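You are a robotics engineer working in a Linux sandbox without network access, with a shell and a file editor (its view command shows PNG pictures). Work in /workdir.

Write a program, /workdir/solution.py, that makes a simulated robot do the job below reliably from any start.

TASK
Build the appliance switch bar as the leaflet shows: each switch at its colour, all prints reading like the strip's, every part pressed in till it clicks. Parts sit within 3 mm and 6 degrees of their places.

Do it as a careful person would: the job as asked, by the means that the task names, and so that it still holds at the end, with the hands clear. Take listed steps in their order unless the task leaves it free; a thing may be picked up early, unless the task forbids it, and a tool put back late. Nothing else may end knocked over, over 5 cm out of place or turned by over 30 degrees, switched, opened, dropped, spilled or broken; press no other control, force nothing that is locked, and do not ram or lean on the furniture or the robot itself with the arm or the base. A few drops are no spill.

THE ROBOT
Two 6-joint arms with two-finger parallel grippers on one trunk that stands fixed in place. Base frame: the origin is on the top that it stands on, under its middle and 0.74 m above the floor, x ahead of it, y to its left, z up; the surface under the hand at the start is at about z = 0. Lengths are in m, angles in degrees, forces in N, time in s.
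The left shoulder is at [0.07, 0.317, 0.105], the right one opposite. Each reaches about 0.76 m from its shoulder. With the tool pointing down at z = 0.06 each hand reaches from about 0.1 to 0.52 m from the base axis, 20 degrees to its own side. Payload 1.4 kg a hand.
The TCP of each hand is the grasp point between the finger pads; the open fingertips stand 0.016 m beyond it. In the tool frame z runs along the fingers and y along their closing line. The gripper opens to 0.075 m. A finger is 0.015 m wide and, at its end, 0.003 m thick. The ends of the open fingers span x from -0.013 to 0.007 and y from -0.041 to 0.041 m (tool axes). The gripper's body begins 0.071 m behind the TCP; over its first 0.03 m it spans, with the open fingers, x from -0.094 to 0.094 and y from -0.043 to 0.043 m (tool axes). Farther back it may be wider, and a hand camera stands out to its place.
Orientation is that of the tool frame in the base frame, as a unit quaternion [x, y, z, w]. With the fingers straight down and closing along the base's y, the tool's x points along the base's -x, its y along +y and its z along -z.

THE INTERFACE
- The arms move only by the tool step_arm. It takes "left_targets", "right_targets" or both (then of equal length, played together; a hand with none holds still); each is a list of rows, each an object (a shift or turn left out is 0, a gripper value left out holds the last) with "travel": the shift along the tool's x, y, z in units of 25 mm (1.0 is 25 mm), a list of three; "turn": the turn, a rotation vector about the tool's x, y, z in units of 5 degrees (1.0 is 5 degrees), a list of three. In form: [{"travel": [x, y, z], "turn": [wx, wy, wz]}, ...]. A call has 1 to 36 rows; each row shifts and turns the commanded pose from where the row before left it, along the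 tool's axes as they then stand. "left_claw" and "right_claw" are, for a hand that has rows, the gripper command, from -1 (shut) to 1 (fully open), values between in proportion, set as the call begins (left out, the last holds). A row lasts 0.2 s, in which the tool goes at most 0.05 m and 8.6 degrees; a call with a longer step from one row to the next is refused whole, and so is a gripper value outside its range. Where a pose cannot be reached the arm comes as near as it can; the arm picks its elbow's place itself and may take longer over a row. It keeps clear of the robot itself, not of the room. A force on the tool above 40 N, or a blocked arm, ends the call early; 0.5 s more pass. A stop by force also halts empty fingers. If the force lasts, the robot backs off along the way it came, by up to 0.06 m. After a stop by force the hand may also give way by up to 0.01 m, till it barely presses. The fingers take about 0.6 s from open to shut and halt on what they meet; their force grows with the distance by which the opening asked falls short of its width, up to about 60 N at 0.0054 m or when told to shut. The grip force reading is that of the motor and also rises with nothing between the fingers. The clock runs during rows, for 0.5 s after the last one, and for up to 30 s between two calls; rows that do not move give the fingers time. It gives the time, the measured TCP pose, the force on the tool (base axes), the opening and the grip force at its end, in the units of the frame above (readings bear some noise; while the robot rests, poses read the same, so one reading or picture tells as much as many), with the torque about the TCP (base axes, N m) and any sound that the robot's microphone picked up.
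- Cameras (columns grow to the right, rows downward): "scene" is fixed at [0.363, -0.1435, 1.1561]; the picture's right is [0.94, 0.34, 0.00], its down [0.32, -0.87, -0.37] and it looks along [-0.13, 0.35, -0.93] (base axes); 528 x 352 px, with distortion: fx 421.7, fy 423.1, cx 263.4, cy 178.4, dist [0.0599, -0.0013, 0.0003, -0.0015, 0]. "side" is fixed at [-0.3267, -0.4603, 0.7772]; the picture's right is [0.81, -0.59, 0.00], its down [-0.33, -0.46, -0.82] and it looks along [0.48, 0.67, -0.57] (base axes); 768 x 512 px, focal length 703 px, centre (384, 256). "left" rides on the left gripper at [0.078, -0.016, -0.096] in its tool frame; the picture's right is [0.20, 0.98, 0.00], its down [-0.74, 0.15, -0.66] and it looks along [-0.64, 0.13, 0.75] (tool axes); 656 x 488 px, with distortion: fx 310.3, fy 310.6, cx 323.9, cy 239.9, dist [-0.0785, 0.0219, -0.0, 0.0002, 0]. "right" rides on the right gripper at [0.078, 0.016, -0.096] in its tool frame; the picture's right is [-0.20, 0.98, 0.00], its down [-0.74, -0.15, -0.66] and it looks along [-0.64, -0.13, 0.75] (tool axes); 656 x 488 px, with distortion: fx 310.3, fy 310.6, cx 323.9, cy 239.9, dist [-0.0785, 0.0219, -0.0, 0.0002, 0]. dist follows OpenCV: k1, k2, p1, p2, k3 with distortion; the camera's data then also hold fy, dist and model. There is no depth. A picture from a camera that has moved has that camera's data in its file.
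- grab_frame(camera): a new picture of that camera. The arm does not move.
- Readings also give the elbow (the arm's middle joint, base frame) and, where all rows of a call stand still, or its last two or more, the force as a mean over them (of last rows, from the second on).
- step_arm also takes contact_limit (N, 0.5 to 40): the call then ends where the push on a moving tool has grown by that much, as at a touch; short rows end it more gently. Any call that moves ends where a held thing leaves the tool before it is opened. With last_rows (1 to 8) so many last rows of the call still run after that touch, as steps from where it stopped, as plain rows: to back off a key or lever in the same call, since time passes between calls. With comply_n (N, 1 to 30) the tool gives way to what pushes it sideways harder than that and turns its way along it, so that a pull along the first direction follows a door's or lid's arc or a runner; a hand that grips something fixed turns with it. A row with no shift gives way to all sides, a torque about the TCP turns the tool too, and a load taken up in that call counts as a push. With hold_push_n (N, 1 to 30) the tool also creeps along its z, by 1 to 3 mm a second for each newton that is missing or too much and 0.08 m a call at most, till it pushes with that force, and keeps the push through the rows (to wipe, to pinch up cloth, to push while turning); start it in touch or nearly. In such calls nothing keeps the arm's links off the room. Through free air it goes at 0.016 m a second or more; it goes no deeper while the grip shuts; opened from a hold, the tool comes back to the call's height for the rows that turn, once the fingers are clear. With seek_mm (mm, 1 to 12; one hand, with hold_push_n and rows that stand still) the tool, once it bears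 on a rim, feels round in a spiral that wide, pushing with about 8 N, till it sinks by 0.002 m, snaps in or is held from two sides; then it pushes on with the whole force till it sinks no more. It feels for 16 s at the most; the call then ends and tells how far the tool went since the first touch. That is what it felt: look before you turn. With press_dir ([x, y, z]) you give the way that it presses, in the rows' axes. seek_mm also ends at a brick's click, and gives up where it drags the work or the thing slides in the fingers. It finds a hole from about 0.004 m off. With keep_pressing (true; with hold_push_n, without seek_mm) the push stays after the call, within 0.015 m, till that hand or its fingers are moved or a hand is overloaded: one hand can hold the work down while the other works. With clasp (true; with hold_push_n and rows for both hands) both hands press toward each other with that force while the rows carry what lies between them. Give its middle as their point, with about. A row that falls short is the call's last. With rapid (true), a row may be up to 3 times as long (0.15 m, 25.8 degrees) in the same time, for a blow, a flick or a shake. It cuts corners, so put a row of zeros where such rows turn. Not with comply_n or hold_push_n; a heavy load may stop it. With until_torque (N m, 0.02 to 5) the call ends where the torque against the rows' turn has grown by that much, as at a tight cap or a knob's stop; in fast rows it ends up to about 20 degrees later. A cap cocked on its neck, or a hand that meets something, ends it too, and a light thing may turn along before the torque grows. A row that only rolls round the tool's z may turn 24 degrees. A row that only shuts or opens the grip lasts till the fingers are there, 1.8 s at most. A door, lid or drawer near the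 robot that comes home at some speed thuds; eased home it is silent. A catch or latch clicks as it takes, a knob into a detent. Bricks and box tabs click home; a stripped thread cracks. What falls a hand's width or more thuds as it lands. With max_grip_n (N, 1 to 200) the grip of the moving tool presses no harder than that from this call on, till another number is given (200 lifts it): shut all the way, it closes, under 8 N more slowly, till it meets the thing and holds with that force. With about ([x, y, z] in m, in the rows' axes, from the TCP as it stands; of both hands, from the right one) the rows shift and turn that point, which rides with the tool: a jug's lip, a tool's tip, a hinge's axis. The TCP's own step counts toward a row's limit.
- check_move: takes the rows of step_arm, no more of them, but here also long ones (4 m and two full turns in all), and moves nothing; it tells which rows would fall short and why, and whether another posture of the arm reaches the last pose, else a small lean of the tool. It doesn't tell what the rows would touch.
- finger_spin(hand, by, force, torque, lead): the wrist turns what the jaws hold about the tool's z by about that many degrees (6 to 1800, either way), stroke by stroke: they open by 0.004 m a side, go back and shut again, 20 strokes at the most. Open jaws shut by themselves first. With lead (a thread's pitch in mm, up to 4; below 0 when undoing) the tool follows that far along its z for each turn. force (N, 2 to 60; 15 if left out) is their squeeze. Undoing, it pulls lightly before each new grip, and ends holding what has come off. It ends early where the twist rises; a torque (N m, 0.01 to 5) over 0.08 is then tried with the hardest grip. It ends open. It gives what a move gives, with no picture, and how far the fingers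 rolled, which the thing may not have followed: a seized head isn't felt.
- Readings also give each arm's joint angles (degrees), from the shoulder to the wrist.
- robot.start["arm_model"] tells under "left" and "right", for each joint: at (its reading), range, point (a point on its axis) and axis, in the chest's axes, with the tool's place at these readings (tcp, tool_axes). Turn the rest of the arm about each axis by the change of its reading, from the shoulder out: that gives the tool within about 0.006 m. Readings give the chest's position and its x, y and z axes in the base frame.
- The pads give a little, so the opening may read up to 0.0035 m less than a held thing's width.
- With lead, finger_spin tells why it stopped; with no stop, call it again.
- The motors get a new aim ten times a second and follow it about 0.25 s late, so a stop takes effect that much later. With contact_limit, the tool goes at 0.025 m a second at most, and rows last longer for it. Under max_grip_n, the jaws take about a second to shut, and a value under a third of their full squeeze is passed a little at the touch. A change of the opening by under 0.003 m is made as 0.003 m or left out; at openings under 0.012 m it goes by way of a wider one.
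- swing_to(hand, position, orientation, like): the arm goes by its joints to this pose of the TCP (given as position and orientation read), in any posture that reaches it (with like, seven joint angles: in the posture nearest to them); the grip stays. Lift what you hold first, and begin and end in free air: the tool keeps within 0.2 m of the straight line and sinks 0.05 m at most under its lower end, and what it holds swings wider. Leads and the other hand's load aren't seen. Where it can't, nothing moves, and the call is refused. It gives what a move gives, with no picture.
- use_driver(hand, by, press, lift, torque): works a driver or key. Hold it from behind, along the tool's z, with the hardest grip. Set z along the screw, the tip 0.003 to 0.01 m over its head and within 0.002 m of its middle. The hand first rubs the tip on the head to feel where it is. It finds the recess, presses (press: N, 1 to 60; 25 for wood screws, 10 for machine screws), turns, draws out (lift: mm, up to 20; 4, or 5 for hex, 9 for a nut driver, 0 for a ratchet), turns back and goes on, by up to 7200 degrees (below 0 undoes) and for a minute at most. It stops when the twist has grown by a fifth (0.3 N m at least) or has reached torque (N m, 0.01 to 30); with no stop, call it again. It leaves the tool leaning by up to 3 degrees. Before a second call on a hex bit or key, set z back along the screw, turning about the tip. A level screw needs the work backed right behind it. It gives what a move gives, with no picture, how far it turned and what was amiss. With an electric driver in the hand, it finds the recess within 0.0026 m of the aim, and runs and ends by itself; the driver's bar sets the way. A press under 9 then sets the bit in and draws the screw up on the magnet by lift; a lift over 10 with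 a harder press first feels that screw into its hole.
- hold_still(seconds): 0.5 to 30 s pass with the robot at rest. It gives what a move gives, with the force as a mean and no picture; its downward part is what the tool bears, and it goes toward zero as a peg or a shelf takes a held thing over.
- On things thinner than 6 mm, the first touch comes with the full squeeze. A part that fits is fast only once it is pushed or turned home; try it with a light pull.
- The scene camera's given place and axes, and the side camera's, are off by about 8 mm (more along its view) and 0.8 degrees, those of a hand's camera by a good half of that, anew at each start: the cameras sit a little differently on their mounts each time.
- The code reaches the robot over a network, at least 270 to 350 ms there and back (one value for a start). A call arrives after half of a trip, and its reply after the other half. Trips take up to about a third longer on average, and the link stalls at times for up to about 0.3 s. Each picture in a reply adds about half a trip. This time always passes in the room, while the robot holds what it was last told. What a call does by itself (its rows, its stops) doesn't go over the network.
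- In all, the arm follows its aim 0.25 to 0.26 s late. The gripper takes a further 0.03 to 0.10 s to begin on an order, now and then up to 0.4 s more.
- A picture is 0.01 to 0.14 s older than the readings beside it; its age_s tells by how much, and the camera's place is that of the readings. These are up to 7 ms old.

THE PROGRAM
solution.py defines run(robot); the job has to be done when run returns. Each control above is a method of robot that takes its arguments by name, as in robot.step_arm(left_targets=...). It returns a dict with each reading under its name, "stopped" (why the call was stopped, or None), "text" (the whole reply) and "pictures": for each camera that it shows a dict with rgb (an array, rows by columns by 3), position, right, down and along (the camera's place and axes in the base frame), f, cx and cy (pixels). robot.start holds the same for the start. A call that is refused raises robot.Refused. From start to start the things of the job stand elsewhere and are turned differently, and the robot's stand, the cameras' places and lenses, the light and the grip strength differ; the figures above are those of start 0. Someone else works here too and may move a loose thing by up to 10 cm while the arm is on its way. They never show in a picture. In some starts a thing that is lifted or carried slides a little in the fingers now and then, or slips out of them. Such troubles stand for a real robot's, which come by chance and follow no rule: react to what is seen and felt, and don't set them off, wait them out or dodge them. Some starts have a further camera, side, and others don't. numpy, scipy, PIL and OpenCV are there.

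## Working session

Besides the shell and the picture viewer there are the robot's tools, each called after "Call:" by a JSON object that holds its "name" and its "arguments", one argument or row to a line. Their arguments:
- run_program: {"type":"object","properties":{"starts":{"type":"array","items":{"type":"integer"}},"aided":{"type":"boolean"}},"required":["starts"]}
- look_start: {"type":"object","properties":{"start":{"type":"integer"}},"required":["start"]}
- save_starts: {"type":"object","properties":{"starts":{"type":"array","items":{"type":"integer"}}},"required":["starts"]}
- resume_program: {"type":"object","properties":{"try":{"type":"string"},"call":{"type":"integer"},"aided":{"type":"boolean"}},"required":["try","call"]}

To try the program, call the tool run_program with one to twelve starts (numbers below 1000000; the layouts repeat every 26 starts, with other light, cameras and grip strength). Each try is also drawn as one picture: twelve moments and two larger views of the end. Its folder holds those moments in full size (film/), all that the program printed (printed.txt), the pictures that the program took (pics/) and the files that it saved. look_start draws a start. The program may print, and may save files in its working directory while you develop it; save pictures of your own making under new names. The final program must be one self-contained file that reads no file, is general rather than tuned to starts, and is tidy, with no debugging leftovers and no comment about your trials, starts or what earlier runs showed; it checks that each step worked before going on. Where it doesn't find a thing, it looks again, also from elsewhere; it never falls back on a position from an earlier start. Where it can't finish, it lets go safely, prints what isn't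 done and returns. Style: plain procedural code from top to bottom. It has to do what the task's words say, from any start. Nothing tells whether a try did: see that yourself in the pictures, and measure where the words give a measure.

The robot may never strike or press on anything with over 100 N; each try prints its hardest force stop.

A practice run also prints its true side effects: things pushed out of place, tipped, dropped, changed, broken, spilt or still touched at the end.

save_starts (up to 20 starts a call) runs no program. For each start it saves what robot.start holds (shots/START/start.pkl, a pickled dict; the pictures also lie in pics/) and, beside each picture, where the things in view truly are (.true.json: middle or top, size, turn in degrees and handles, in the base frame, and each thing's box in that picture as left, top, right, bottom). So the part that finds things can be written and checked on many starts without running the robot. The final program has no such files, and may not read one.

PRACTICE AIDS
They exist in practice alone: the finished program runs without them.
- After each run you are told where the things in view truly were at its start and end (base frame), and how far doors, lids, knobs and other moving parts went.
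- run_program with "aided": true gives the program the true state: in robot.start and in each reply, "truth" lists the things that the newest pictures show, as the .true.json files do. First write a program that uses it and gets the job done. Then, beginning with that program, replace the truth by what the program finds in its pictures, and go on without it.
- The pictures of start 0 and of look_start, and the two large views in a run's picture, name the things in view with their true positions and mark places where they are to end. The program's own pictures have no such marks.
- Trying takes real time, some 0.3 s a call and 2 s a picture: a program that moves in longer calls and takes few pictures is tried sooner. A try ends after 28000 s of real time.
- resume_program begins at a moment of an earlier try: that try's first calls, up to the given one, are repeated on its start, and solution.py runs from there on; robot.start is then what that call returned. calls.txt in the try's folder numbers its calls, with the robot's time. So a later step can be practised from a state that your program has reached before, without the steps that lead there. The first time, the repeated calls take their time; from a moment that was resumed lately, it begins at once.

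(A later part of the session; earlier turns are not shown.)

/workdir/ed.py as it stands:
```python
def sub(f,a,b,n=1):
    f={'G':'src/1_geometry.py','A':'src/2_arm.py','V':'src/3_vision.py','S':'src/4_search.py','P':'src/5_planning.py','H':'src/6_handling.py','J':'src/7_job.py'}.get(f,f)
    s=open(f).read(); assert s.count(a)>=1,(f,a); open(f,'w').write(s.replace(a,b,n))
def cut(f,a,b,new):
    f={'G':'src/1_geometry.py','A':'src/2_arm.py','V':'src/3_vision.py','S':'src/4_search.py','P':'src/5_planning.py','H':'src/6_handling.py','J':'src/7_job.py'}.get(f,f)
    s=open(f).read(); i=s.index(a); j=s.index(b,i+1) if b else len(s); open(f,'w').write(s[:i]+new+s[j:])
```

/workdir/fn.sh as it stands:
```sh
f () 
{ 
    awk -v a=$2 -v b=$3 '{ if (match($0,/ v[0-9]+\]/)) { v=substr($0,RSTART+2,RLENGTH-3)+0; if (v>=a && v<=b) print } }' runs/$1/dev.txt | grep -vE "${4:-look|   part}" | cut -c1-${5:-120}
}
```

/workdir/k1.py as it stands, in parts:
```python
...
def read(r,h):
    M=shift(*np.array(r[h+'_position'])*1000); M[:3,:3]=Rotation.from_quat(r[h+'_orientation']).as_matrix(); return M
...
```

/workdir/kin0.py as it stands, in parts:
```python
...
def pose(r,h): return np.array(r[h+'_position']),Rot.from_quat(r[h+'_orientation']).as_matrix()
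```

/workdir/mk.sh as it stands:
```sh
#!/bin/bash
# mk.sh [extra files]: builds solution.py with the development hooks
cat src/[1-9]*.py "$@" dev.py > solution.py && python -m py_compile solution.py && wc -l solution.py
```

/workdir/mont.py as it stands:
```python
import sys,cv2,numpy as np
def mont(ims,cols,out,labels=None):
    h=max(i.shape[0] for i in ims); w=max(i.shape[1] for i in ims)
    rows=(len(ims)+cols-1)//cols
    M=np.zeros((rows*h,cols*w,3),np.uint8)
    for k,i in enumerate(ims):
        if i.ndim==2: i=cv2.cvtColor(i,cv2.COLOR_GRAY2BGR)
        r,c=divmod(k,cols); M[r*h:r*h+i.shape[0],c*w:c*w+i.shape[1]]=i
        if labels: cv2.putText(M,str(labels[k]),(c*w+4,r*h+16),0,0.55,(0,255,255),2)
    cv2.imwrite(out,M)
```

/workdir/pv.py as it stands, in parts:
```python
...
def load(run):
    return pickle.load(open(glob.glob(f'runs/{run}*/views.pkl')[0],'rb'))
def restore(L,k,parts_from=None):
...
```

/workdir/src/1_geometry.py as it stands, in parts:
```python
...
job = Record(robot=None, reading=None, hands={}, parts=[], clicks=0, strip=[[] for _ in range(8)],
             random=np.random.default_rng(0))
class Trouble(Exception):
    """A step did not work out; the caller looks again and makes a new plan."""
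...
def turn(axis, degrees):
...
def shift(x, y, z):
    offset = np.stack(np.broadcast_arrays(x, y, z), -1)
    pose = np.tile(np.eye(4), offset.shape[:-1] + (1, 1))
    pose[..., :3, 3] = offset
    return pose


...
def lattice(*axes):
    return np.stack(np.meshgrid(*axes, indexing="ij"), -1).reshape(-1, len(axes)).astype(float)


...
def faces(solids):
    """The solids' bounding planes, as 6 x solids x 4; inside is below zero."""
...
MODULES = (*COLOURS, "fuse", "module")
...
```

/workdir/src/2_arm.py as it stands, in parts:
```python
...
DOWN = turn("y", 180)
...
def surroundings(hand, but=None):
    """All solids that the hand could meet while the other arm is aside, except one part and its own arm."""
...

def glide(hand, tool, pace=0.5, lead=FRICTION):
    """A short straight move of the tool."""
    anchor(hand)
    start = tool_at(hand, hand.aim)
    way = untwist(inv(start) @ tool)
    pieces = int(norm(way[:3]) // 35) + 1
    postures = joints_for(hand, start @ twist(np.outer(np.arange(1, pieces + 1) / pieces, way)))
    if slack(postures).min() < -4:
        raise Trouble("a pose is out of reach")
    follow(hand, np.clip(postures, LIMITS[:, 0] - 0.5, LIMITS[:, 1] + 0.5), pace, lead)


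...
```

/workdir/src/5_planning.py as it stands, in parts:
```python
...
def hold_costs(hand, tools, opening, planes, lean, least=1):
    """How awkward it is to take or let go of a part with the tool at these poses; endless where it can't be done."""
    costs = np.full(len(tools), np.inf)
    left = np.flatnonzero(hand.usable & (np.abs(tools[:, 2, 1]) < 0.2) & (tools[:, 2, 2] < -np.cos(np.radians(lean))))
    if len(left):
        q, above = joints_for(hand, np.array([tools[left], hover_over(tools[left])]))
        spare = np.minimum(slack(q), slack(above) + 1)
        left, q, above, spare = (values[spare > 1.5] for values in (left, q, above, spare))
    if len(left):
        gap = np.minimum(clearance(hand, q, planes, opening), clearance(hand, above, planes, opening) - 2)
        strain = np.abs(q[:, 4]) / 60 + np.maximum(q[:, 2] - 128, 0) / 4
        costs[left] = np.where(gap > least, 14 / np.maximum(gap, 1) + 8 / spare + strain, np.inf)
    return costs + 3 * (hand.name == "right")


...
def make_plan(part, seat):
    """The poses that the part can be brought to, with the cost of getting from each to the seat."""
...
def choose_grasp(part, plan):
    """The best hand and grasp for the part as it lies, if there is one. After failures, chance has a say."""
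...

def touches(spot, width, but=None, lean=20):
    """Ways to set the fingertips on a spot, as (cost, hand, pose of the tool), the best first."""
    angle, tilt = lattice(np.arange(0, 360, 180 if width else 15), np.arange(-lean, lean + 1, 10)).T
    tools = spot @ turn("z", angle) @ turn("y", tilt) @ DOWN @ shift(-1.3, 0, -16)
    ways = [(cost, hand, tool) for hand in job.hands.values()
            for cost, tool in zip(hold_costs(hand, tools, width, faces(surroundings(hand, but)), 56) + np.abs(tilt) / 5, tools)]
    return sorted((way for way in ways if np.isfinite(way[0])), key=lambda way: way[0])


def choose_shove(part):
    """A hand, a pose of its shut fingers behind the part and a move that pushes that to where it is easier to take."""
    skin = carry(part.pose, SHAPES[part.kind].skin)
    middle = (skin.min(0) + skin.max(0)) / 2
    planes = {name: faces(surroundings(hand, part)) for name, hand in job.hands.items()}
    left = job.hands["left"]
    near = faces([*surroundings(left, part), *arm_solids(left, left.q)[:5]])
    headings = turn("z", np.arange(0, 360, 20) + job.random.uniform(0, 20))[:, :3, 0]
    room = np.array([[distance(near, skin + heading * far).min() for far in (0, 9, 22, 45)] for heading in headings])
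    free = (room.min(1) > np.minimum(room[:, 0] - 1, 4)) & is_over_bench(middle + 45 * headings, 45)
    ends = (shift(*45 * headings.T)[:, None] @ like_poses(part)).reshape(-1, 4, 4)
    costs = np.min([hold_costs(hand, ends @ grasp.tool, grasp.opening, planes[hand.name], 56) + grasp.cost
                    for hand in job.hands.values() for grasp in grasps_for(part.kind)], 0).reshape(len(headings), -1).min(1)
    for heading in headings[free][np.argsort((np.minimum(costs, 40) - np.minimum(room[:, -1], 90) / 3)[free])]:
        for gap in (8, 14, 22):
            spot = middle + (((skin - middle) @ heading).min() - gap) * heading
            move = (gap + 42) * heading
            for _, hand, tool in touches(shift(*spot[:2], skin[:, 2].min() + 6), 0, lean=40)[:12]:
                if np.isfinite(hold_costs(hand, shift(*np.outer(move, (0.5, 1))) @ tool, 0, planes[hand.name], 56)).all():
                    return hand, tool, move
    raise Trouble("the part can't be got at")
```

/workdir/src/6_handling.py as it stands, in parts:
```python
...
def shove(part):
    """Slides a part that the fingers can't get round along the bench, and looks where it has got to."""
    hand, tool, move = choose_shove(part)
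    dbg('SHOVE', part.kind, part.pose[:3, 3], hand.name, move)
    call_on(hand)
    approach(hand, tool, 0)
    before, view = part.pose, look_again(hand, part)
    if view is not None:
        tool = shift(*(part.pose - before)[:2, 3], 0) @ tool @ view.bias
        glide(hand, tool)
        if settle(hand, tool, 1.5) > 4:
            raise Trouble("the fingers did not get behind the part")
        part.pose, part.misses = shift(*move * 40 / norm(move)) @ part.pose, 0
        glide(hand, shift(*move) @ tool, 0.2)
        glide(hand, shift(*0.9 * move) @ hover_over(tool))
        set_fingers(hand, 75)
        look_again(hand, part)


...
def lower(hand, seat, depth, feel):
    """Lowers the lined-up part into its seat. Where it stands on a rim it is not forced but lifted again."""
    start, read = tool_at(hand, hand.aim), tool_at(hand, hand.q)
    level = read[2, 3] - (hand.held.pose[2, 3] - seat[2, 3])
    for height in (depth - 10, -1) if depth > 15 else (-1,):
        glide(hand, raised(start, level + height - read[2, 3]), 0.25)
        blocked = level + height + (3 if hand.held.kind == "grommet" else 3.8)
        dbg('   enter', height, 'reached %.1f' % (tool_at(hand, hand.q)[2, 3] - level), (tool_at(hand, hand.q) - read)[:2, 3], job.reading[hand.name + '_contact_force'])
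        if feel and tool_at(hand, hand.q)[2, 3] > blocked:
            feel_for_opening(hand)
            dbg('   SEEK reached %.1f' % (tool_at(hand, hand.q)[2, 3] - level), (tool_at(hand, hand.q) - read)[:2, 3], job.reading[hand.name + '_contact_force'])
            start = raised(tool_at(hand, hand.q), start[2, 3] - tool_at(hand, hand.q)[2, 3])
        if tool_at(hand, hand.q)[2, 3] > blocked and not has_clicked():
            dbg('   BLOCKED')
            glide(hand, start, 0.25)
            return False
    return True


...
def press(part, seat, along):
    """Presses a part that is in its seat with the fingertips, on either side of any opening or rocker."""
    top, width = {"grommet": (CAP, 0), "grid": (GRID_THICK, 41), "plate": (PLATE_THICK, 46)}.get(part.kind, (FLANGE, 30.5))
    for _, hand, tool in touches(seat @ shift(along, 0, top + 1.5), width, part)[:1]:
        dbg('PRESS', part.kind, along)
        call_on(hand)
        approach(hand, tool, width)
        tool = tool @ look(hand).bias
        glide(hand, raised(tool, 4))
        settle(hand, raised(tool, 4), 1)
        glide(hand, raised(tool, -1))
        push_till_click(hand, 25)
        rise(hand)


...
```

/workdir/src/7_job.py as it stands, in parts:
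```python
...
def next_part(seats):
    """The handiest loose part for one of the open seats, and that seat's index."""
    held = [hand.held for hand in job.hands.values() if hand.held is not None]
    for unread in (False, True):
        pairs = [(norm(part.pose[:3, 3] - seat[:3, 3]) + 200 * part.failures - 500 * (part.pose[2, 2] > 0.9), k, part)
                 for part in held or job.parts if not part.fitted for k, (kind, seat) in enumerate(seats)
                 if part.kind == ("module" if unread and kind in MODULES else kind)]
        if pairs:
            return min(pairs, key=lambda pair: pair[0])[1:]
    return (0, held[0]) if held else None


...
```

```bash
cd /workdir; cat > _e.py <<'EOF'
from ed import *
cut('P','def touches','def choose_shove','''def touches(spot, turns, width, but=None, moves=()):
    """Ways to set the fingertips on a spot and then move them, as (cost, hand, pose of the tool), the best first."""
    ways = []
    for hand in job.hands.values():
        tools = spot @ turns @ DOWN @ shift(-1.3, 0, -16)
        costs = hold_costs(hand, tools, width, faces(surroundings(hand, None if moves else but)), 56) + 30 * (1 + tools[:, 2, 2])
        for move in moves:
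            tools, costs = tools[np.isfinite(costs)], costs[np.isfinite(costs)]
            costs += hold_costs(hand, shift(*move) @ tools, width, faces(surroundings(hand, but)), 56)
        ways += [(cost, hand, tool) for cost, tool in zip(costs, tools) if np.isfinite(cost)]
    return sorted(ways, key=lambda way: way[0])


''')
cut('P','    for heading in headings[free]','    raise Trouble("the part can\'t be got','''    towards, lean, spin = job.random.uniform(0, (360, 55, 360), (900, 3)).T
    turns = turn("z", towards) @ turn("y", lean) @ turn("z", spin)
    for heading in headings[free][np.argsort((np.minimum(costs, 40) - np.minimum(room[:, -1], 90) / 3)[free])]:
        for gap in (9, 20):
            spot, move = middle + (((skin - middle) @ heading).min() - gap) * heading, (gap + 40) * heading
            ways = touches(shift(*spot[:2], skin[:, 2].min() + 8), turns, 0, part, [move, move / 2])
            if ways and ways[0][0] < 45:
                return *ways[0][1:], move
''')
sub('P','(np.abs(tools[:, 2, 1]) < 0.2) &','(opening * np.abs(tools[:, 2, 1]) < 10) &')
sub('H','''    for _, hand, tool in touches(seat @ shift(along, 0, top + 1.5), width, part)[:1]:''','''    spin, tilt = lattice(np.arange(0, 360, 180 if width else 15), (0, -10, 10, -20, 20)).T
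    for _, hand, tool in touches(seat @ shift(along, 0, top + 1.5), turn("z", spin) @ turn("y", tilt), width, part)[:1]:''')
sub('H','(3 if hand.held.kind == "grommet" else 3.8)','(5.5 if hand.held.kind == "grommet" else 4)')
sub('A','def glide(hand, tool, pace=0.5,','def glide(hand, tool, pace=0.2,')
sub('H','read[2, 3]), 0.25)','read[2, 3]), 0.15)'); sub('H','glide(hand, start, 0.25)','glide(hand, start)'); sub('H','shift(*move) @ tool, 0.2)','shift(*move) @ tool, 0.15)')
cut('J','    for unread in (False, True):','    return (0, held[0])','''    pairs = [(norm(part.pose[:3, 3] - seat[:3, 3]) + 250 * part.failures - 500 * (part.pose[2, 2] > 0.9) + 800 * (part.kind != kind), k, part)
             for part in held or job.parts if not part.fitted for k, (kind, seat) in enumerate(seats)
             if part.kind == kind or part.kind == "module" and kind in MODULES]
    if pairs:
        return min(pairs, key=lambda pair: pair[0])[1:]
''')
EOF
python _e.py; cat > t44.py <<'EOF'
exec(open("pv.py").read().split("if __name__")[0]); import time
L=load('028_start50')
for rep in range(3):
  v=restore(L,51); job.hands['left'].held=None
  [p for p in job.parts if p.kind=='green'][0].pose=shift(13,0,56.7); part=[p for p in job.parts if p.kind=='blue'][0]; old=part.pose
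  for k in range(5):
    t=time.time(); part.failures=1; plan=make_plan(part,shift(-39,0,56.7)); h,g=choose_grasp(part,plan)
    if h: print('grasp',h.name,g.cost); break
    try: h,tool,m=choose_shove(part); print(h.name,m,tool[:3,2],'%.0fs'%(time.time()-t)); part.pose=shift(*m*40/norm(m))@part.pose
    except Trouble as e: print(e)
  part.pose=old
EOF
python t44.py; . ./fn.sh; f 028_start31 114 115 "   part" 170 | tail -8;  f 028_start31 180 182 "   part" 170 | tail -12; f 028_start40 83 83 "   part" 170 | tail -5; f 028_start49 39 39 "   part" 170 | tail -5
```

```text
left [39.4  29.13  0.  ] [ 0.18 -0.54 -0.82] 3s
grasp right 12
left [-41.13  26.64   0.  ] [-0.24 -0.41 -0.88] 4s
grasp left 12
left [41.1  26.68  0.  ] [ 0.68 -0.14 -0.72] 3s
grasp left 12
[491 878s v115]    push 15 f 11.3 moved [1.5 1.9 2.4]
[492 878s v115]   REPLY step_arm None | ['heard: snap'] ['heard']
[492 879s v115]    push 20 f 13.8 moved [0.9 2.1 1.1]
[493 882s v115]   FITTED blue 7 of 7
[495 886s v115] PICK fuse at [-84.4 -80.   11.5] left cost 0 from [ 0.7 -0.   0.7] x [-0.7  0.   0.7]
[497 889s v115]   REFUSED [-63. -50. 158.  43. -32. -45.] goal [-69. -52. 151.  55. -35. -51.]
[497 889s v115] TROUBLE no clear way for the arm
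[498 890s v115] PICK fuse at [-274.8   46.3   11.5] left cost 0 from [ 1.  -0.   0.1] x [-0.1  0.   1. ]
[821 1517s v181]    push 15 f 8.8 moved [0.5 2.7 0.8]
[822 1518s v181]    push 20 f 10.3 moved [1.2 1.2 0.4]
[823 1520s v181]    push 25 f 11.1 moved [1.  0.9 0.3]
[824 1520s v181]   REPLY step_arm None | ['heard: snap'] ['heard']
[824 1521s v181]    push 30 f 15.3 moved [ 0.4  0.4 -0.9]
[826 1528s v181] PICK plate at [155.  136.6  10.9] left cost 0.0 from [-0.2 -0.   1. ] x [-1.   0.  -0.2]
[829 1532s v181] TROUBLE the arm did not arrive
[832 1537s v181] PICK plate at [155.  136.6  10.9] left cost 0.0 from [-0.2 -0.   1. ] x [-1.   0.  -0.2]
[835 1540s v182] look left at [148.3 137.8  70. ] q [-44.  57.  31.  81.  10.  47.] placed bias [ 0.1 -0.1  0.3 -0.1  0.1  0. ]
[835 1540s v182]   refit True 0.80 plate [-0.7 -1.3  0.6 -0.3  0.1  0.5]
[836 1543s v182]   arrive [-1.1  0.2 -0.4] dq [ 0.1  0.3 -0.4  0.5 -0.1  0.1] q [-44.  55.  46.  69.  10.  47.] gap [6.5] [0.3, 0.0, 0.4]
[837 1545s v182]   grip [-0.7  0.4 -0.4] w 57.3 of 58.0 50.8
[338 623s v83]   FITTED yellow 5 of 5
[340 628s v83] PICK green at [-180.5 -105.4   12.7] left cost 12 from [ 1.   0.2 -0. ] x [ 0.2 -1.   0. ]
[342 629s v83]   REFUSED [ 40. -16. 145.  64.  -2. -25.] goal [ 40. -18. 135.  76.  -2. -25.]
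[342 629s v83] TROUBLE no clear way for the arm
[343 631s v83] PICK green at [-180.5 -105.4   12.7] left cost 12 from [ 0.8  0.6 -0. ] x [ 0.6 -0.8  0. ]
[162 284s v39]   down [-0.6 -1.1  0.6] [-1.3, -0.7, 1.8]
[164 288s v39] PICK blue at [  48.7 -131.7   11. ] left cost 1 from [ 1.  -0.  -0.1] x [0.1 0.  1. ]
[165 288s v39]   REFUSED [ -0. -23. 139.  71.   6. -32.] goal [  0. -23. 137.  74.   6. -32.]
[165 288s v39] TROUBLE no clear way for the arm
[167 293s v39] PICK green at [-220.7  -61.4   13.2] left cost 0 from [ 0.7 -0.   0.7] x [-0.7  0.   0.7]
```

```bash
cd /workdir; ./mk.sh
```

```text
1753 solution.py
```

Call:
{"name": "run_program", "arguments": {
  "starts": [50,27,29,30,32,34,36,37,38,39,41,42]
}}

```text
start 50: the program ran to its end; ended at 1308 s after 640 calls; force stops 0; side effects: none; picture: runs/029_start50/film.png
truly, at the start (base frame, m): cable grommet middle [0.298, 0.06, 0.008], turned -101.0 degrees; cable grommet middle [0.186, 0.153, 0.008], turned -163.0 degrees; grid frame middle [0.42, 0.465, 0.017], turned -90.0 degrees; red oven switch module middle [0.146, 0.052, 0.012], turned 70.0 degrees; blue fridge switch module middle [0.149, 0.295, 0.012], turned 1.0 degrees; green washer switch module middle [0.362, 0.427, 0.012], turned -165.0 degrees; yellow hood switch module middle [0.295, 0.541, 0.012], turned -76.0 degrees; fuse module middle [0.057, 0.494, 0.012], turned -155.0 degrees; fuse module middle [0.133, 0.407, 0.012], turned -166.0 degrees; fuse module middle [0.126, -0.081, 0.012], turned 10.0 degrees; fuse module middle [0.315, 0.648, 0.012], turned 19.0 degrees; clip-on face plate middle [0.42, 0.155, 0.017], turned -90.0 degrees; red tap valve middle [0.415, -0.25, 0.035], turned -90.0 degrees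; cross handle middle [0.33, -0.265, 0.007], turned -100.0 degrees; blue tap valve middle [0.415, -0.18, 0.035], turned -90.0 degrees; spout bush middle [0.33, -0.175, 0.011], turned -90.0 degrees
truly, at the end (base frame, m): cable grommet middle [0.285, 0.37, 0.024], turned -56.0 degrees; cable grommet middle [0.285, 0.25, 0.024], turned -117.0 degrees; grid frame middle [0.285, 0.31, 0.053], turned -90.0 degrees; red oven switch module middle [0.285, 0.401, 0.053], turned -90.0 degrees; blue fridge switch module middle [0.285, 0.349, 0.053], turned -90.0 degrees; green washer switch module middle [0.285, 0.297, 0.053], turned -90.0 degrees; yellow hood switch module middle [0.285, 0.245, 0.053], turned -90.0 degrees; fuse module middle [0.285, 0.271, 0.052], turned -90.0 degrees; fuse module middle [0.285, 0.375, 0.052], turned -90.0 degrees; fuse module middle [0.285, 0.219, 0.052], turned -90.0 degrees; fuse module middle [0.285, 0.323, 0.052], turned -90.0 degrees; clip-on face plate middle [0.285, 0.31, 0.062], turned -90.0 degrees; pillar base ring middle [0.245, -0.275, 0.004], turned -90.0 degrees; cross handle middle [0.33, -0.265, 0.007], turned -100.0 degrees; spout bush middle [0.33, -0.175, 0.011], turned -90.0 degrees; red tap valve middle [0.415, -0.25, 0.035], turned -90.0 degrees

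start 27: the program ran to its end; ended at 1475 s after 727 calls; force stops 0; side effects: none; picture: runs/029_start27/film.png
truly, at the start (base frame, m): cable grommet middle [0.262, 0.1, 0.008], turned -168.0 degrees; cable grommet middle [0.325, 0.075, 0.008], turned -125.0 degrees; grid frame middle [0.42, 0.465, 0.017], turned -90.0 degrees; red oven switch module middle [0.29, -0.001, 0.012], turned 60.0 degrees; blue fridge switch module middle [0.143, 0.67, 0.012], turned -72.0 degrees; green washer switch module middle [0.252, 0.576, 0.012], turned -7.0 degrees; yellow hood switch module middle [0.449, 0.665, 0.012], turned -102.0 degrees; fuse module middle [0.163, 0.379, 0.012], turned 7.0 degrees; fuse module middle [0.208, 0.509, 0.012], turned 174.0 degrees; fuse module middle [0.106, 0.042, 0.012], turned 71.0 degrees; fuse module middle [0.263, 0.642, 0.012], turned -89.0 degrees; clip-on face plate middle [0.42, 0.155, 0.017], turned -90.0 degrees; red tap valve middle [0.415, -0.25, 0.035], turned -90.0 degrees; cross handle middle [0.33, -0.265, 0.007], turned -100.0 degrees; blue tap valve middle [0.415, -0.18, 0.035], turned -90.0 degrees; spout bush middle [0.33, -0.175, 0.011], turned -90.0 degrees
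truly, at the end (base frame, m): cable grommet middle [0.285, 0.37, 0.024], turned -109.0 degrees; cable grommet middle [0.285, 0.25, 0.024], turned -78.0 degrees; grid frame middle [0.285, 0.31, 0.053], turned -90.0 degrees; red oven switch module middle [0.285, 0.401, 0.053], turned -89.0 degrees; blue fridge switch module middle [0.285, 0.349, 0.053], turned -90.0 degrees; green washer switch module middle [0.285, 0.297, 0.053], turned -90.0 degrees; yellow hood switch module middle [0.285, 0.245, 0.053], turned -90.0 degrees; fuse module middle [0.285, 0.375, 0.052], turned -90.0 degrees; fuse module middle [0.285, 0.271, 0.052], turned -90.0 degrees; fuse module middle [0.285, 0.219, 0.052], turned -90.0 degrees; fuse module middle [0.285, 0.323, 0.052], turned -90.0 degrees; clip-on face plate middle [0.285, 0.31, 0.062], turned -90.0 degrees; pillar base ring middle [0.245, -0.275, 0.004], turned -90.0 degrees; cross handle middle [0.33, -0.265, 0.007], turned -100.0 degrees; blue index button middle [0.245, -0.2, 0.008], turned -90.0 degrees; spout bush middle [0.33, -0.175, 0.011], turned -90.0 degrees

start 29: the program ran to its end; ended at 1220 s after 628 calls; force stops 0; side effects: none; picture: runs/029_start29/film.png
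truly, at the start (base frame, m): cable grommet middle [0.18, 0.111, 0.008], turned 8.0 degrees; cable grommet middle [0.254, -0.013, 0.008], turned 10.0 degrees; grid frame middle [0.42, 0.465, 0.017], turned -90.0 degrees; red oven switch module middle [0.291, 0.13, 0.012], turned 80.0 degrees; blue fridge switch module middle [0.051, 0.562, 0.012], turned 119.0 degrees; green washer switch module middle [0.2, 0.336, 0.012], turned -13.0 degrees; yellow hood switch module middle [0.33, 0.751, 0.012], turned -166.0 degrees; fuse module middle [0.175, 0.661, 0.012], turned 168.0 degrees; fuse module middle [0.169, 0.569, 0.012], turned 130.0 degrees; fuse module middle [0.341, 0.033, 0.012], turned -93.0 degrees; fuse module middle [0.342, 0.622, 0.012], turned -158.0 degrees; clip-on face plate middle [0.42, 0.155, 0.017], turned -90.0 degrees; red tap valve middle [0.415, -0.25, 0.035], turned -90.0 degrees; cross handle middle [0.33, -0.265, 0.007], turned -100.0 degrees; blue tap valve middle [0.415, -0.18, 0.035], turned -90.0 degrees; spout bush middle [0.33, -0.175, 0.011], turned -90.0 degrees
truly, at the end (base frame, m): cable grommet middle [0.285, 0.25, 0.024], turned 71.0 degrees; cable grommet middle [0.285, 0.37, 0.024], turned 72.0 degrees; grid frame middle [0.285, 0.31, 0.053], turned -90.0 degrees; red oven switch module middle [0.285, 0.401, 0.053], turned -90.0 degrees; blue fridge switch module middle [0.285, 0.349, 0.053], turned -90.0 degrees; green washer switch module middle [0.285, 0.297, 0.053], turned -90.0 degrees; yellow hood switch module middle [0.285, 0.245, 0.053], turned -90.0 degrees; fuse module middle [0.285, 0.271, 0.052], turned -90.0 degrees; fuse module middle [0.285, 0.375, 0.052], turned -90.0 degrees; fuse module middle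 [0.285, 0.219, 0.052], turned -90.0 degrees; fuse module middle [0.285, 0.323, 0.052], turned -90.0 degrees; clip-on face plate middle [0.285, 0.31, 0.062], turned -90.0 degrees; pillar base ring middle [0.245, -0.275, 0.004], turned -90.0 degrees; cross handle middle [0.33, -0.265, 0.007], turned -100.0 degrees; blue index button middle [0.245, -0.2, 0.008], turned -90.0 degrees; spout bush middle [0.33, -0.175, 0.011], turned -90.0 degrees

start 30: the program ran to its end; ended at 1262 s after 619 calls; force stops 0; side effects: none; picture: runs/029_start30/film.png
truly, at the start (base frame, m): cable grommet middle [0.215, 0.381, 0.008], turned -118.0 degrees; cable grommet middle [0.389, -0.072, 0.008], turned -177.0 degrees; grid frame middle [0.42, 0.465, 0.017], turned -90.0 degrees; red oven switch module middle [0.118, 0.121, 0.012], turned -117.0 degrees; blue fridge switch module middle [0.282, 0.601, 0.012], turned 69.0 degrees; green washer switch module middle [0.231, 0.679, 0.012], turned -75.0 degrees; yellow hood switch module middle [0.25, 0.537, 0.012], turned -83.0 degrees; fuse module middle [0.334, 0.696, 0.012], turned -30.0 degrees; fuse module middle [0.201, 0.284, 0.012], turned 74.0 degrees; fuse module middle [0.26, 0.043, 0.012], turned 173.0 degrees; fuse module middle [0.14, 0.473, 0.012], turned -128.0 degrees; clip-on face plate middle [0.42, 0.155, 0.017], turned -90.0 degrees; red tap valve middle [0.415, -0.25, 0.035], turned -90.0 degrees; cross handle middle [0.33, -0.265, 0.007], turned -100.0 degrees; blue tap valve middle [0.415, -0.18, 0.035], turned -90.0 degrees; spout bush middle [0.33, -0.175, 0.011], turned -90.0 degrees
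truly, at the end (base frame, m): cable grommet middle [0.285, 0.37, 0.024], turned -117.0 degrees; cable grommet middle [0.285, 0.25, 0.024], turned -135.0 degrees; grid frame middle [0.285, 0.31, 0.053], turned -90.0 degrees; red oven switch module middle [0.285, 0.401, 0.053], turned -90.0 degrees; blue fridge switch module middle [0.285, 0.349, 0.053], turned -90.0 degrees; green washer switch module middle [0.285, 0.297, 0.053], turned -90.0 degrees; yellow hood switch module middle [0.285, 0.245, 0.053], turned -90.0 degrees; fuse module middle [0.285, 0.271, 0.052], turned -90.0 degrees; fuse module middle [0.285, 0.375, 0.052], turned -90.0 degrees; fuse module middle [0.285, 0.219, 0.052], turned -90.0 degrees; fuse module middle [0.285, 0.323, 0.052], turned -90.0 degrees; clip-on face plate middle [0.285, 0.31, 0.062], turned -90.0 degrees; pillar base ring middle [0.245, -0.275, 0.004], turned -90.0 degrees; cross handle middle [0.33, -0.265, 0.007], turned -100.0 degrees; blue index button middle [0.245, -0.2, 0.008], turned -90.0 degrees; spout bush middle [0.33, -0.175, 0.011], turned -90.0 degrees

start 32: the program ran to its end; ended at 1372 s after 653 calls; force stops 0; side effects: none; picture: runs/029_start32/film.png
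truly, at the start (base frame, m): cable grommet middle [0.321, 0.098, 0.008], turned -81.0 degrees; cable grommet middle [0.109, -0.083, 0.008], turned -51.0 degrees; grid frame middle [0.42, 0.465, 0.017], turned -90.0 degrees; red oven switch module middle [0.173, 0.207, 0.012], turned 10.0 degrees; blue fridge switch module middle [0.191, 0.418, 0.012], turned 154.0 degrees; green washer switch module middle [0.36, 0.262, 0.012], turned 179.0 degrees; yellow hood switch module middle [0.156, 0.603, 0.012], turned -175.0 degrees; fuse module middle [0.32, 0.526, 0.012], turned 46.0 degrees; fuse module middle [0.259, 0.605, 0.012], turned -47.0 degrees; fuse module middle [0.179, 0.05, 0.012], turned -88.0 degrees; fuse module middle [0.179, 0.504, 0.012], turned -110.0 degrees; clip-on face plate middle [0.42, 0.155, 0.017], turned -90.0 degrees; red tap valve middle [0.415, -0.25, 0.035], turned -90.0 degrees; cross handle middle [0.33, -0.265, 0.007], turned -100.0 degrees; blue tap valve middle [0.415, -0.18, 0.035], turned -90.0 degrees; spout bush middle [0.33, -0.175, 0.011], turned -90.0 degrees
truly, at the end (base frame, m): cable grommet middle [0.285, 0.37, 0.024], turned 3.0 degrees; cable grommet middle [0.285, 0.25, 0.024], turned 73.0 degrees; grid frame middle [0.285, 0.31, 0.053], turned -90.0 degrees; red oven switch module middle [0.285, 0.401, 0.053], turned -90.0 degrees; blue fridge switch module middle [0.285, 0.349, 0.053], turned -90.0 degrees; green washer switch module middle [0.285, 0.297, 0.053], turned -90.0 degrees; yellow hood switch module middle [0.285, 0.245, 0.053], turned -90.0 degrees; fuse module middle [0.285, 0.375, 0.052], turned -90.0 degrees; fuse module middle [0.285, 0.271, 0.052], turned -90.0 degrees; fuse module middle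 [0.285, 0.219, 0.052], turned -91.0 degrees; fuse module middle [0.285, 0.323, 0.052], turned -90.0 degrees; clip-on face plate middle [0.285, 0.31, 0.062], turned -90.0 degrees; pillar base ring middle [0.245, -0.275, 0.004], turned -90.0 degrees; cross handle middle [0.33, -0.265, 0.007], turned -100.0 degrees; blue index button middle [0.245, -0.2, 0.008], turned -90.0 degrees; spout bush middle [0.33, -0.175, 0.011], turned -90.0 degrees

start 34: the program ran to its end; ended at 1408 s after 732 calls; force stops 0; side effects: none; picture: runs/029_start34/film.png
truly, at the start (base frame, m): cable grommet middle [0.183, -0.241, 0.008], turned 28.0 degrees; cable grommet middle [0.196, -0.108, 0.008], turned 169.0 degrees; grid frame middle [0.42, 0.265, 0.017], turned -90.0 degrees; red oven switch module middle [0.155, 0.057, 0.012], turned 167.0 degrees; blue fridge switch module middle [0.286, 0.506, 0.012], turned 109.0 degrees; green washer switch module middle [0.241, 0.381, 0.012], turned -94.0 degrees; yellow hood switch module middle [0.242, 0.303, 0.012], turned -119.0 degrees; fuse module middle [0.202, 0.231, 0.012], turned 29.0 degrees; fuse module middle [0.364, 0.239, 0.012], turned 30.0 degrees; fuse module middle [0.081, -0.105, 0.012], turned 143.0 degrees; fuse module middle [0.228, 0.511, 0.012], turned 5.0 degrees; clip-on face plate middle [0.42, -0.045, 0.017], turned -90.0 degrees; blue tap valve middle [0.415, -0.38, 0.035], turned -90.0 degrees; spout bush middle [0.33, -0.375, 0.011], turned -90.0 degrees; valve shroud middle [0.255, -0.325, 0.017], turned -90.0 degrees; red tap valve middle [0.415, -0.45, 0.035], turned -90.0 degrees
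truly, at the end (base frame, m): cable grommet middle [0.285, 0.17, 0.024], turned 165.0 degrees; cable grommet middle [0.285, 0.05, 0.024], turned -135.0 degrees; grid frame middle [0.285, 0.11, 0.053], turned -90.0 degrees; red oven switch module middle [0.285, 0.201, 0.053], turned -90.0 degrees; blue fridge switch module middle [0.285, 0.149, 0.053], turned -90.0 degrees; green washer switch module middle [0.285, 0.097, 0.053], turned -90.0 degrees; yellow hood switch module middle [0.285, 0.045, 0.053], turned -90.0 degrees; fuse module middle [0.285, 0.175, 0.052], turned -90.0 degrees; fuse module middle [0.285, 0.071, 0.052], turned -90.0 degrees; fuse module middle [0.285, 0.123, 0.052], turned -90.0 degrees; fuse module middle [0.285, 0.019, 0.052], turned -90.0 degrees; clip-on face plate middle [0.285, 0.11, 0.062], turned -90.0 degrees; valve shroud middle [0.255, -0.325, 0.017], turned -90.0 degrees; spout bush middle [0.33, -0.375, 0.011], turned -90.0 degrees; blue index button middle [0.245, -0.4, 0.008], turned -90.0 degrees; blue tap valve middle [0.415, -0.38, 0.035], turned -90.0 degrees

start 36: the program ran to its end; ended at 1380 s after 688 calls; force stops 0; side effects: none; picture: runs/029_start36/film.png
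truly, at the start (base frame, m): cable grommet middle [0.28, 0.032, 0.008], turned -111.0 degrees; cable grommet middle [0.196, 0.202, 0.008], turned -129.0 degrees; grid frame middle [0.42, 0.465, 0.017], turned -90.0 degrees; red oven switch module middle [0.267, 0.125, 0.012], turned -75.0 degrees; blue fridge switch module middle [0.357, 0.646, 0.012], turned -50.0 degrees; green washer switch module middle [0.199, 0.494, 0.012], turned -7.0 degrees; yellow hood switch module middle [0.236, 0.636, 0.012], turned -64.0 degrees; fuse module middle [0.357, 0.718, 0.012], turned 165.0 degrees; fuse module middle [0.053, 0.487, 0.012], turned 68.0 degrees; fuse module middle [0.424, -0.086, 0.012], turned -86.0 degrees; fuse module middle [0.131, 0.723, 0.012], turned 24.0 degrees; clip-on face plate middle [0.42, 0.155, 0.017], turned -90.0 degrees; red tap valve middle [0.415, -0.25, 0.035], turned -90.0 degrees; cross handle middle [0.33, -0.265, 0.007], turned -100.0 degrees; blue tap valve middle [0.415, -0.18, 0.035], turned -90.0 degrees; spout bush middle [0.33, -0.175, 0.011], turned -90.0 degrees
truly, at the end (base frame, m): cable grommet middle [0.285, 0.37, 0.024], turned -67.0 degrees; cable grommet middle [0.285, 0.25, 0.024], turned -114.0 degrees; grid frame middle [0.285, 0.31, 0.053], turned -90.0 degrees; red oven switch module middle [0.285, 0.401, 0.053], turned -90.0 degrees; blue fridge switch module middle [0.285, 0.349, 0.053], turned -90.0 degrees; green washer switch module middle [0.285, 0.297, 0.053], turned -90.0 degrees; yellow hood switch module middle [0.285, 0.245, 0.053], turned -90.0 degrees; fuse module middle [0.285, 0.271, 0.052], turned -90.0 degrees; fuse module middle [0.285, 0.323, 0.052], turned -91.0 degrees; fuse module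 middle [0.285, 0.219, 0.052], turned -90.0 degrees; fuse module middle [0.285, 0.375, 0.052], turned -90.0 degrees; clip-on face plate middle [0.285, 0.31, 0.062], turned -90.0 degrees; pillar base ring middle [0.245, -0.275, 0.004], turned -90.0 degrees; cross handle middle [0.33, -0.265, 0.007], turned -100.0 degrees; blue index button middle [0.245, -0.2, 0.008], turned -90.0 degrees; spout bush middle [0.33, -0.175, 0.011], turned -90.0 degrees

start 37: the program ran to its end; ended at 1493 s after 691 calls; force stops 0; side effects: none; picture: runs/029_start37/film.png
truly, at the start (base frame, m): cable grommet middle [0.351, -0.124, 0.008], turned -108.0 degrees; cable grommet middle [0.321, -0.008, 0.008], turned -79.0 degrees; grid frame middle [0.42, 0.465, 0.017], turned -90.0 degrees; red oven switch module middle [0.219, 0.095, 0.012], turned -127.0 degrees; blue fridge switch module middle [0.31, 0.601, 0.012], turned 63.0 degrees; green washer switch module middle [0.365, 0.47, 0.012], turned -128.0 degrees; yellow hood switch module middle [0.036, 0.628, 0.012], turned -68.0 degrees; fuse module middle [0.391, 0.702, 0.012], turned 146.0 degrees; fuse module middle [0.088, 0.546, 0.012], turned -8.0 degrees; fuse module middle [0.203, -0.067, 0.012], turned -92.0 degrees; fuse module middle [0.131, 0.387, 0.012], turned -63.0 degrees; clip-on face plate middle [0.42, 0.155, 0.017], turned -90.0 degrees; red tap valve middle [0.415, -0.25, 0.035], turned -90.0 degrees; cross handle middle [0.33, -0.265, 0.007], turned -100.0 degrees; blue tap valve middle [0.415, -0.18, 0.035], turned -90.0 degrees; spout bush middle [0.33, -0.175, 0.011], turned -90.0 degrees
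truly, at the end (base frame, m): cable grommet middle [0.285, 0.37, 0.024], turned -64.0 degrees; cable grommet middle [0.285, 0.25, 0.024], turned -37.0 degrees; grid frame middle [0.285, 0.31, 0.053], turned -90.0 degrees; red oven switch module middle [0.285, 0.401, 0.053], turned -90.0 degrees; blue fridge switch module middle [0.285, 0.349, 0.053], turned -91.0 degrees; green washer switch module middle [0.285, 0.297, 0.053], turned -90.0 degrees; yellow hood switch module middle [0.285, 0.245, 0.053], turned -90.0 degrees; fuse module middle [0.285, 0.323, 0.052], turned -90.0 degrees; fuse module middle [0.285, 0.375, 0.052], turned -90.0 degrees; fuse module middle [0.285, 0.219, 0.052], turned -90.0 degrees; fuse module middle [0.285, 0.271, 0.052], turned -90.0 degrees; clip-on face plate middle [0.285, 0.31, 0.062], turned -91.0 degrees; pillar base ring middle [0.245, -0.275, 0.004], turned -90.0 degrees; cross handle middle [0.33, -0.265, 0.007], turned -100.0 degrees; blue index button middle [0.245, -0.2, 0.008], turned -90.0 degrees; spout bush middle [0.33, -0.175, 0.011], turned -90.0 degrees

start 38: the program ran to its end; ended at 1251 s after 631 calls; force stops 0; side effects: none; picture: runs/029_start38/film.png
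truly, at the start (base frame, m): cable grommet middle [0.201, 0.227, 0.008], turned 150.0 degrees; cable grommet middle [0.272, -0.008, 0.008], turned -129.0 degrees; grid frame middle [0.42, 0.465, 0.017], turned -90.0 degrees; red oven switch module middle [0.209, 0.04, 0.012], turned 20.0 degrees; blue fridge switch module middle [0.153, 0.629, 0.012], turned -72.0 degrees; green washer switch module middle [0.318, 0.545, 0.012], turned 60.0 degrees; yellow hood switch module middle [0.228, 0.634, 0.012], turned -3.0 degrees; fuse module middle [0.179, 0.378, 0.012], turned -17.0 degrees; fuse module middle [0.345, 0.693, 0.012], turned -73.0 degrees; fuse module middle [0.323, -0.07, 0.012], turned -96.0 degrees; fuse module middle [0.1, 0.7, 0.012], turned 47.0 degrees; clip-on face plate middle [0.42, 0.155, 0.017], turned -90.0 degrees; red tap valve middle [0.415, -0.25, 0.035], turned -90.0 degrees; cross handle middle [0.33, -0.265, 0.007], turned -100.0 degrees; blue tap valve middle [0.415, -0.18, 0.035], turned -90.0 degrees; spout bush middle [0.33, -0.175, 0.011], turned -90.0 degrees
truly, at the end (base frame, m): cable grommet middle [0.285, 0.37, 0.024], turned -83.0 degrees; grid frame middle [0.285, 0.31, 0.053], turned -90.0 degrees; red oven switch module middle [0.285, 0.401, 0.053], turned -90.0 degrees; blue fridge switch module middle [0.285, 0.349, 0.053], turned -90.0 degrees; green washer switch module middle [0.285, 0.297, 0.053], turned -90.0 degrees; yellow hood switch module middle [0.285, 0.245, 0.053], turned -90.0 degrees; fuse module middle [0.285, 0.375, 0.052], turned -90.0 degrees; fuse module middle [0.285, 0.271, 0.052], turned -90.0 degrees; fuse module middle [0.285, 0.219, 0.052], turned -90.0 degrees; fuse module middle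 [0.285, 0.323, 0.052], turned -90.0 degrees; clip-on face plate middle [0.285, 0.31, 0.062], turned -90.0 degrees; pillar base ring middle [0.245, -0.275, 0.004], turned -90.0 degrees; cross handle middle [0.33, -0.265, 0.007], turned -100.0 degrees; blue index button middle [0.245, -0.2, 0.008], turned -90.0 degrees; spout bush middle [0.33, -0.175, 0.011], turned -90.0 degrees; red tap valve middle [0.415, -0.25, 0.035], turned -90.0 degrees

start 39: the program ran to its end; ended at 1251 s after 596 calls; force stops 0; side effects: none; picture: runs/029_start39/film.png
truly, at the start (base frame, m): cable grommet middle [0.246, -0.063, 0.008], turned 52.0 degrees; cable grommet middle [0.337, 0.002, 0.008], turned -151.0 degrees; grid frame middle [0.42, 0.465, 0.017], turned -90.0 degrees; red oven switch module middle [0.202, 0.155, 0.012], turned 113.0 degrees; blue fridge switch module middle [0.288, 0.535, 0.012], turned 135.0 degrees; green washer switch module middle [0.359, 0.493, 0.012], turned -13.0 degrees; yellow hood switch module middle [0.229, 0.73, 0.012], turned -177.0 degrees; fuse module middle [0.105, 0.556, 0.012], turned -6.0 degrees; fuse module middle [0.372, 0.646, 0.012], turned -80.0 degrees; fuse module middle [0.29, 0.063, 0.012], turned -107.0 degrees; fuse module middle [0.165, 0.319, 0.012], turned -41.0 degrees; clip-on face plate middle [0.42, 0.155, 0.017], turned -90.0 degrees; red tap valve middle [0.415, -0.25, 0.035], turned -90.0 degrees; cross handle middle [0.33, -0.265, 0.007], turned -100.0 degrees; blue tap valve middle [0.415, -0.18, 0.035], turned -90.0 degrees; spout bush middle [0.33, -0.175, 0.011], turned -90.0 degrees
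truly, at the end (base frame, m): cable grommet middle [0.285, 0.37, 0.024], turned -163.0 degrees; cable grommet middle [0.285, 0.25, 0.024], turned -106.0 degrees; grid frame middle [0.285, 0.31, 0.053], turned -90.0 degrees; red oven switch module middle [0.285, 0.401, 0.053], turned -90.0 degrees; blue fridge switch module middle [0.285, 0.349, 0.053], turned -90.0 degrees; green washer switch module middle [0.285, 0.297, 0.053], turned -90.0 degrees; yellow hood switch module middle [0.285, 0.245, 0.053], turned -90.0 degrees; fuse module middle [0.285, 0.323, 0.052], turned -90.0 degrees; fuse module middle [0.285, 0.271, 0.052], turned -90.0 degrees; fuse module middle [0.285, 0.219, 0.052], turned -90.0 degrees; fuse module middle [0.285, 0.375, 0.052], turned -90.0 degrees; clip-on face plate middle [0.285, 0.31, 0.062], turned -90.0 degrees; pillar base ring middle [0.245, -0.275, 0.004], turned -90.0 degrees; cross handle middle [0.33, -0.265, 0.007], turned -100.0 degrees; blue index button middle [0.245, -0.2, 0.008], turned -90.0 degrees; spout bush middle [0.33, -0.175, 0.011], turned -90.0 degrees

start 41: the program ran to its end; ended at 1424 s after 709 calls; force stops 0; side effects: none; picture: runs/029_start41/film.png
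truly, at the start (base frame, m): cable grommet middle [0.228, -0.212, 0.008], turned -10.0 degrees; cable grommet middle [0.212, -0.131, 0.008], turned -151.0 degrees; grid frame middle [0.37, 0.315, 0.017], turned -90.0 degrees; red oven switch module middle [0.157, 0.05, 0.012], turned 24.0 degrees; blue fridge switch module middle [0.211, 0.503, 0.012], turned -143.0 degrees; green washer switch module middle [0.067, 0.535, 0.012], turned 3.0 degrees; yellow hood switch module middle [0.324, 0.551, 0.012], turned 64.0 degrees; fuse module middle [0.311, 0.143, 0.012], turned -5.0 degrees; fuse module middle [0.127, 0.526, 0.012], turned 84.0 degrees; fuse module middle [0.122, -0.076, 0.012], turned -6.0 degrees; fuse module middle [0.104, 0.428, 0.012], turned -148.0 degrees; clip-on face plate middle [0.37, 0.005, 0.017], turned -90.0 degrees; blue tap valve middle [0.365, -0.33, 0.035], turned -90.0 degrees; red tap valve middle [0.365, -0.4, 0.035], turned -90.0 degrees; spout bush middle [0.28, -0.325, 0.011], turned -90.0 degrees; leaflet middle [0.534, 0.425, 0.133], turned -90.0 degrees
truly, at the end (base frame, m): cable grommet middle [0.235, 0.22, 0.024], turned 107.0 degrees; cable grommet middle [0.235, 0.1, 0.024], turned -62.0 degrees; grid frame middle [0.235, 0.16, 0.053], turned -90.0 degrees; red oven switch module middle [0.235, 0.251, 0.053], turned -90.0 degrees; blue fridge switch module middle [0.235, 0.199, 0.053], turned -90.0 degrees; green washer switch module middle [0.235, 0.147, 0.053], turned -90.0 degrees; yellow hood switch module middle [0.235, 0.095, 0.053], turned -90.0 degrees; fuse module middle [0.235, 0.121, 0.052], turned -90.0 degrees; fuse module middle [0.235, 0.173, 0.052], turned -90.0 degrees; fuse module middle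 [0.235, 0.069, 0.052], turned -90.0 degrees; fuse module middle [0.235, 0.225, 0.052], turned -90.0 degrees; clip-on face plate middle [0.235, 0.16, 0.062], turned -90.0 degrees; spout bush middle [0.28, -0.325, 0.011], turned -90.0 degrees; valve shroud middle [0.205, -0.275, 0.017], turned -90.0 degrees; blue tap valve middle [0.365, -0.33, 0.035], turned -90.0 degrees; blue index button middle [0.195, -0.35, 0.008], turned -90.0 degrees

start 42: the program ran to its end; ended at 1299 s after 630 calls; force stops 0; side effects: none; picture: runs/029_start42/film.png
truly, at the start (base frame, m): cable grommet middle [0.145, 0.23, 0.008], turned 62.0 degrees; cable grommet middle [0.211, 0.227, 0.008], turned 52.0 degrees; grid frame middle [0.42, 0.465, 0.017], turned -90.0 degrees; red oven switch module middle [0.084, 0.062, 0.012], turned 78.0 degrees; blue fridge switch module middle [0.275, 0.573, 0.012], turned 180.0 degrees; green washer switch module middle [0.394, 0.688, 0.012], turned -106.0 degrees; yellow hood switch module middle [0.189, 0.542, 0.012], turned -128.0 degrees; fuse module middle [0.166, 0.442, 0.012], turned -179.0 degrees; fuse module middle [0.183, 0.633, 0.012], turned 93.0 degrees; fuse module middle [0.435, -0.03, 0.012], turned -170.0 degrees; fuse module middle [0.285, 0.75, 0.012], turned 108.0 degrees; clip-on face plate middle [0.42, 0.155, 0.017], turned -90.0 degrees; red tap valve middle [0.415, -0.25, 0.035], turned -90.0 degrees; cross handle middle [0.33, -0.265, 0.007], turned -100.0 degrees; blue tap valve middle [0.415, -0.18, 0.035], turned -90.0 degrees; spout bush middle [0.33, -0.175, 0.011], turned -90.0 degrees
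truly, at the end (base frame, m): cable grommet middle [0.285, 0.25, 0.024], turned 51.0 degrees; grid frame middle [0.285, 0.31, 0.053], turned -90.0 degrees; red oven switch module middle [0.285, 0.401, 0.053], turned -90.0 degrees; blue fridge switch module middle [0.285, 0.349, 0.053], turned -90.0 degrees; green washer switch module middle [0.285, 0.297, 0.053], turned -90.0 degrees; yellow hood switch module middle [0.285, 0.245, 0.053], turned -90.0 degrees; fuse module middle [0.285, 0.323, 0.052], turned -90.0 degrees; fuse module middle [0.285, 0.375, 0.052], turned -90.0 degrees; fuse module middle [0.285, 0.219, 0.052], turned -90.0 degrees; fuse module middle [0.285, 0.271, 0.052], turned -90.0 degrees; clip-on face plate middle [0.285, 0.31, 0.062], turned -90.0 degrees; pillar base ring middle [0.245, -0.275, 0.004], turned -90.0 degrees; cross handle middle [0.33, -0.265, 0.007], turned -100.0 degrees; blue index button middle [0.245, -0.2, 0.008], turned -90.0 degrees; spout bush middle [0.33, -0.175, 0.011], turned -90.0 degrees; red tap valve middle [0.415, -0.25, 0.035], turned -90.0 degrees
```

```bash
cd /workdir; cp -r src src_029; python sm.py 029; cat runs/029*/printed.txt | head
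```

```text
029_start27 .lost@15 .GRO .GRO .GRI ..b GRE ........b seekx2@68 RED? press@69 .....BLU ....b YEL? press@100 ...FUS ...FUS? press@124 ..FUS ..FUS .PLA  real time 728 cpu 74 
029_start29 .GRO .GRO .GRI ...GRE .!right arm can't see ba@41 ..BLU ...RED ....lost@67 .!fingers did not get ro@68 ....YEL ...FUS ..FUS ..b FUS ..FUS .PLA  real time 627 cpu 71 
029_start30 .GRO .GRO .GRI ...BLU ...YEL ..b seek@65 RED ........GRE .FUS ..b seek@101 FUS ...FUS ....FUS .PLA  real time 631 cpu 63 
029_start32 .lost@14 .GRO .GRO .GRI ....RED ..BLU ...YEL .....GRE ...FUS ...b FUS ..FUS ...FUS? press@125 .seek@131 b seek@134 PLA?@134 press@135  real time 672 cpu 68 
029_start34 .b GRO .!fingers did not get ro@23 ..GRO .GRI ...RED ....YEL? press@62 ....!slip@72 ..BLU ..GRE? press@90 .FUS? press@98 ...!slip@107 .FUS ..FUS? press@124 ..FUS? press@134 .PLA  real time 686 cpu 65 
029_start36 .GRO .GRO .GRI ...GRE ....b seek@57 b !did not go in@57 .BLU ..b seek@75 b !did not go in@75 .RED ....YEL ..!slip@96 ..FUS ..FUS ...FUS ...FUS? press@133 .PLA  real time 686 cpu 76 
029_start37 .GRO .b GRO .GRI ..!fingers did not get ro@38 ...RED .!fingers did not get ro@51 .!fingers did not get ro@52 ....GRE shove@64 lost@66 ...BLU ...!slip@83 ..YEL .!no clear way for arm@91 ..FUS ..b FUS ...FUS .!no clear way for arm@121 .!no clear way for arm@121 .!no clear way for arm@121 shove@121 !no clear way for arm@121 .!no clear way for arm@121 shove@121 !no clear way for arm@121 .!no clear way for arm@121 shove@121 !no clear way for arm@121 .!no clear way for arm@121 shove@121 !no clear way for arm@121 .!no clear way for arm@121 shove@121 !no clear way for arm@121 shove@121 !no clear way for arm@121 shove@121 !no clear way for arm@121 shove@121 !no clear way for arm@121 shove@121 lost@123 ..FUS .PLA  real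 time 831 cpu 215 
029_start38 .GRO .GRO .GRI ...GRE ...RED ..YEL ...b seek@75 b !did not go in@75 b seek@79 b !did not go in@79 .BLU ...FUS ..FUS ..FUS ....FUS? press@123 .PLA  real time 632 cpu 63 
029_start39 .GRO .b GRO .GRI ..BLU ...GRE ...RED ...YEL .....b seek@93 FUS ...FUS nograspx2@102 ..b FUS ....FUS .PLA  real time 607 cpu 56 
029_start41 .GRO ..lost@23 .GRO .GRI ...BLU ..YEL .!fingers did not get ro@51 ..lost@55 ...RED .....GRE ..!slip@81 ..b seek@102 b !did not go in@102 FUS ...FUS ..FUS .....FUS .PLA  real time 730 cpu 85 
029_start42 .GRO .!arm fell short@24 .!no clear way for arm@24 .!no clear way for arm@24 .!no clear way for arm@24 shove@24 .GRO .GRI ...GRE .....YEL ...BLU nograsp@69 .....RED ..FUS ..FUS ..FUS ....FUS .PLA  real time 648 cpu 75 
029_start50 .GRO .GRO .GRI nograsp@36 ...GRE shove@48 !no clear way for arm@48 shove@48 ...BLU ...b RED .lost@76 ...YEL ...FUS ..FUS nograsp@105 ..b FUS ....FUS .PLA  real time 679 cpu 89 
```

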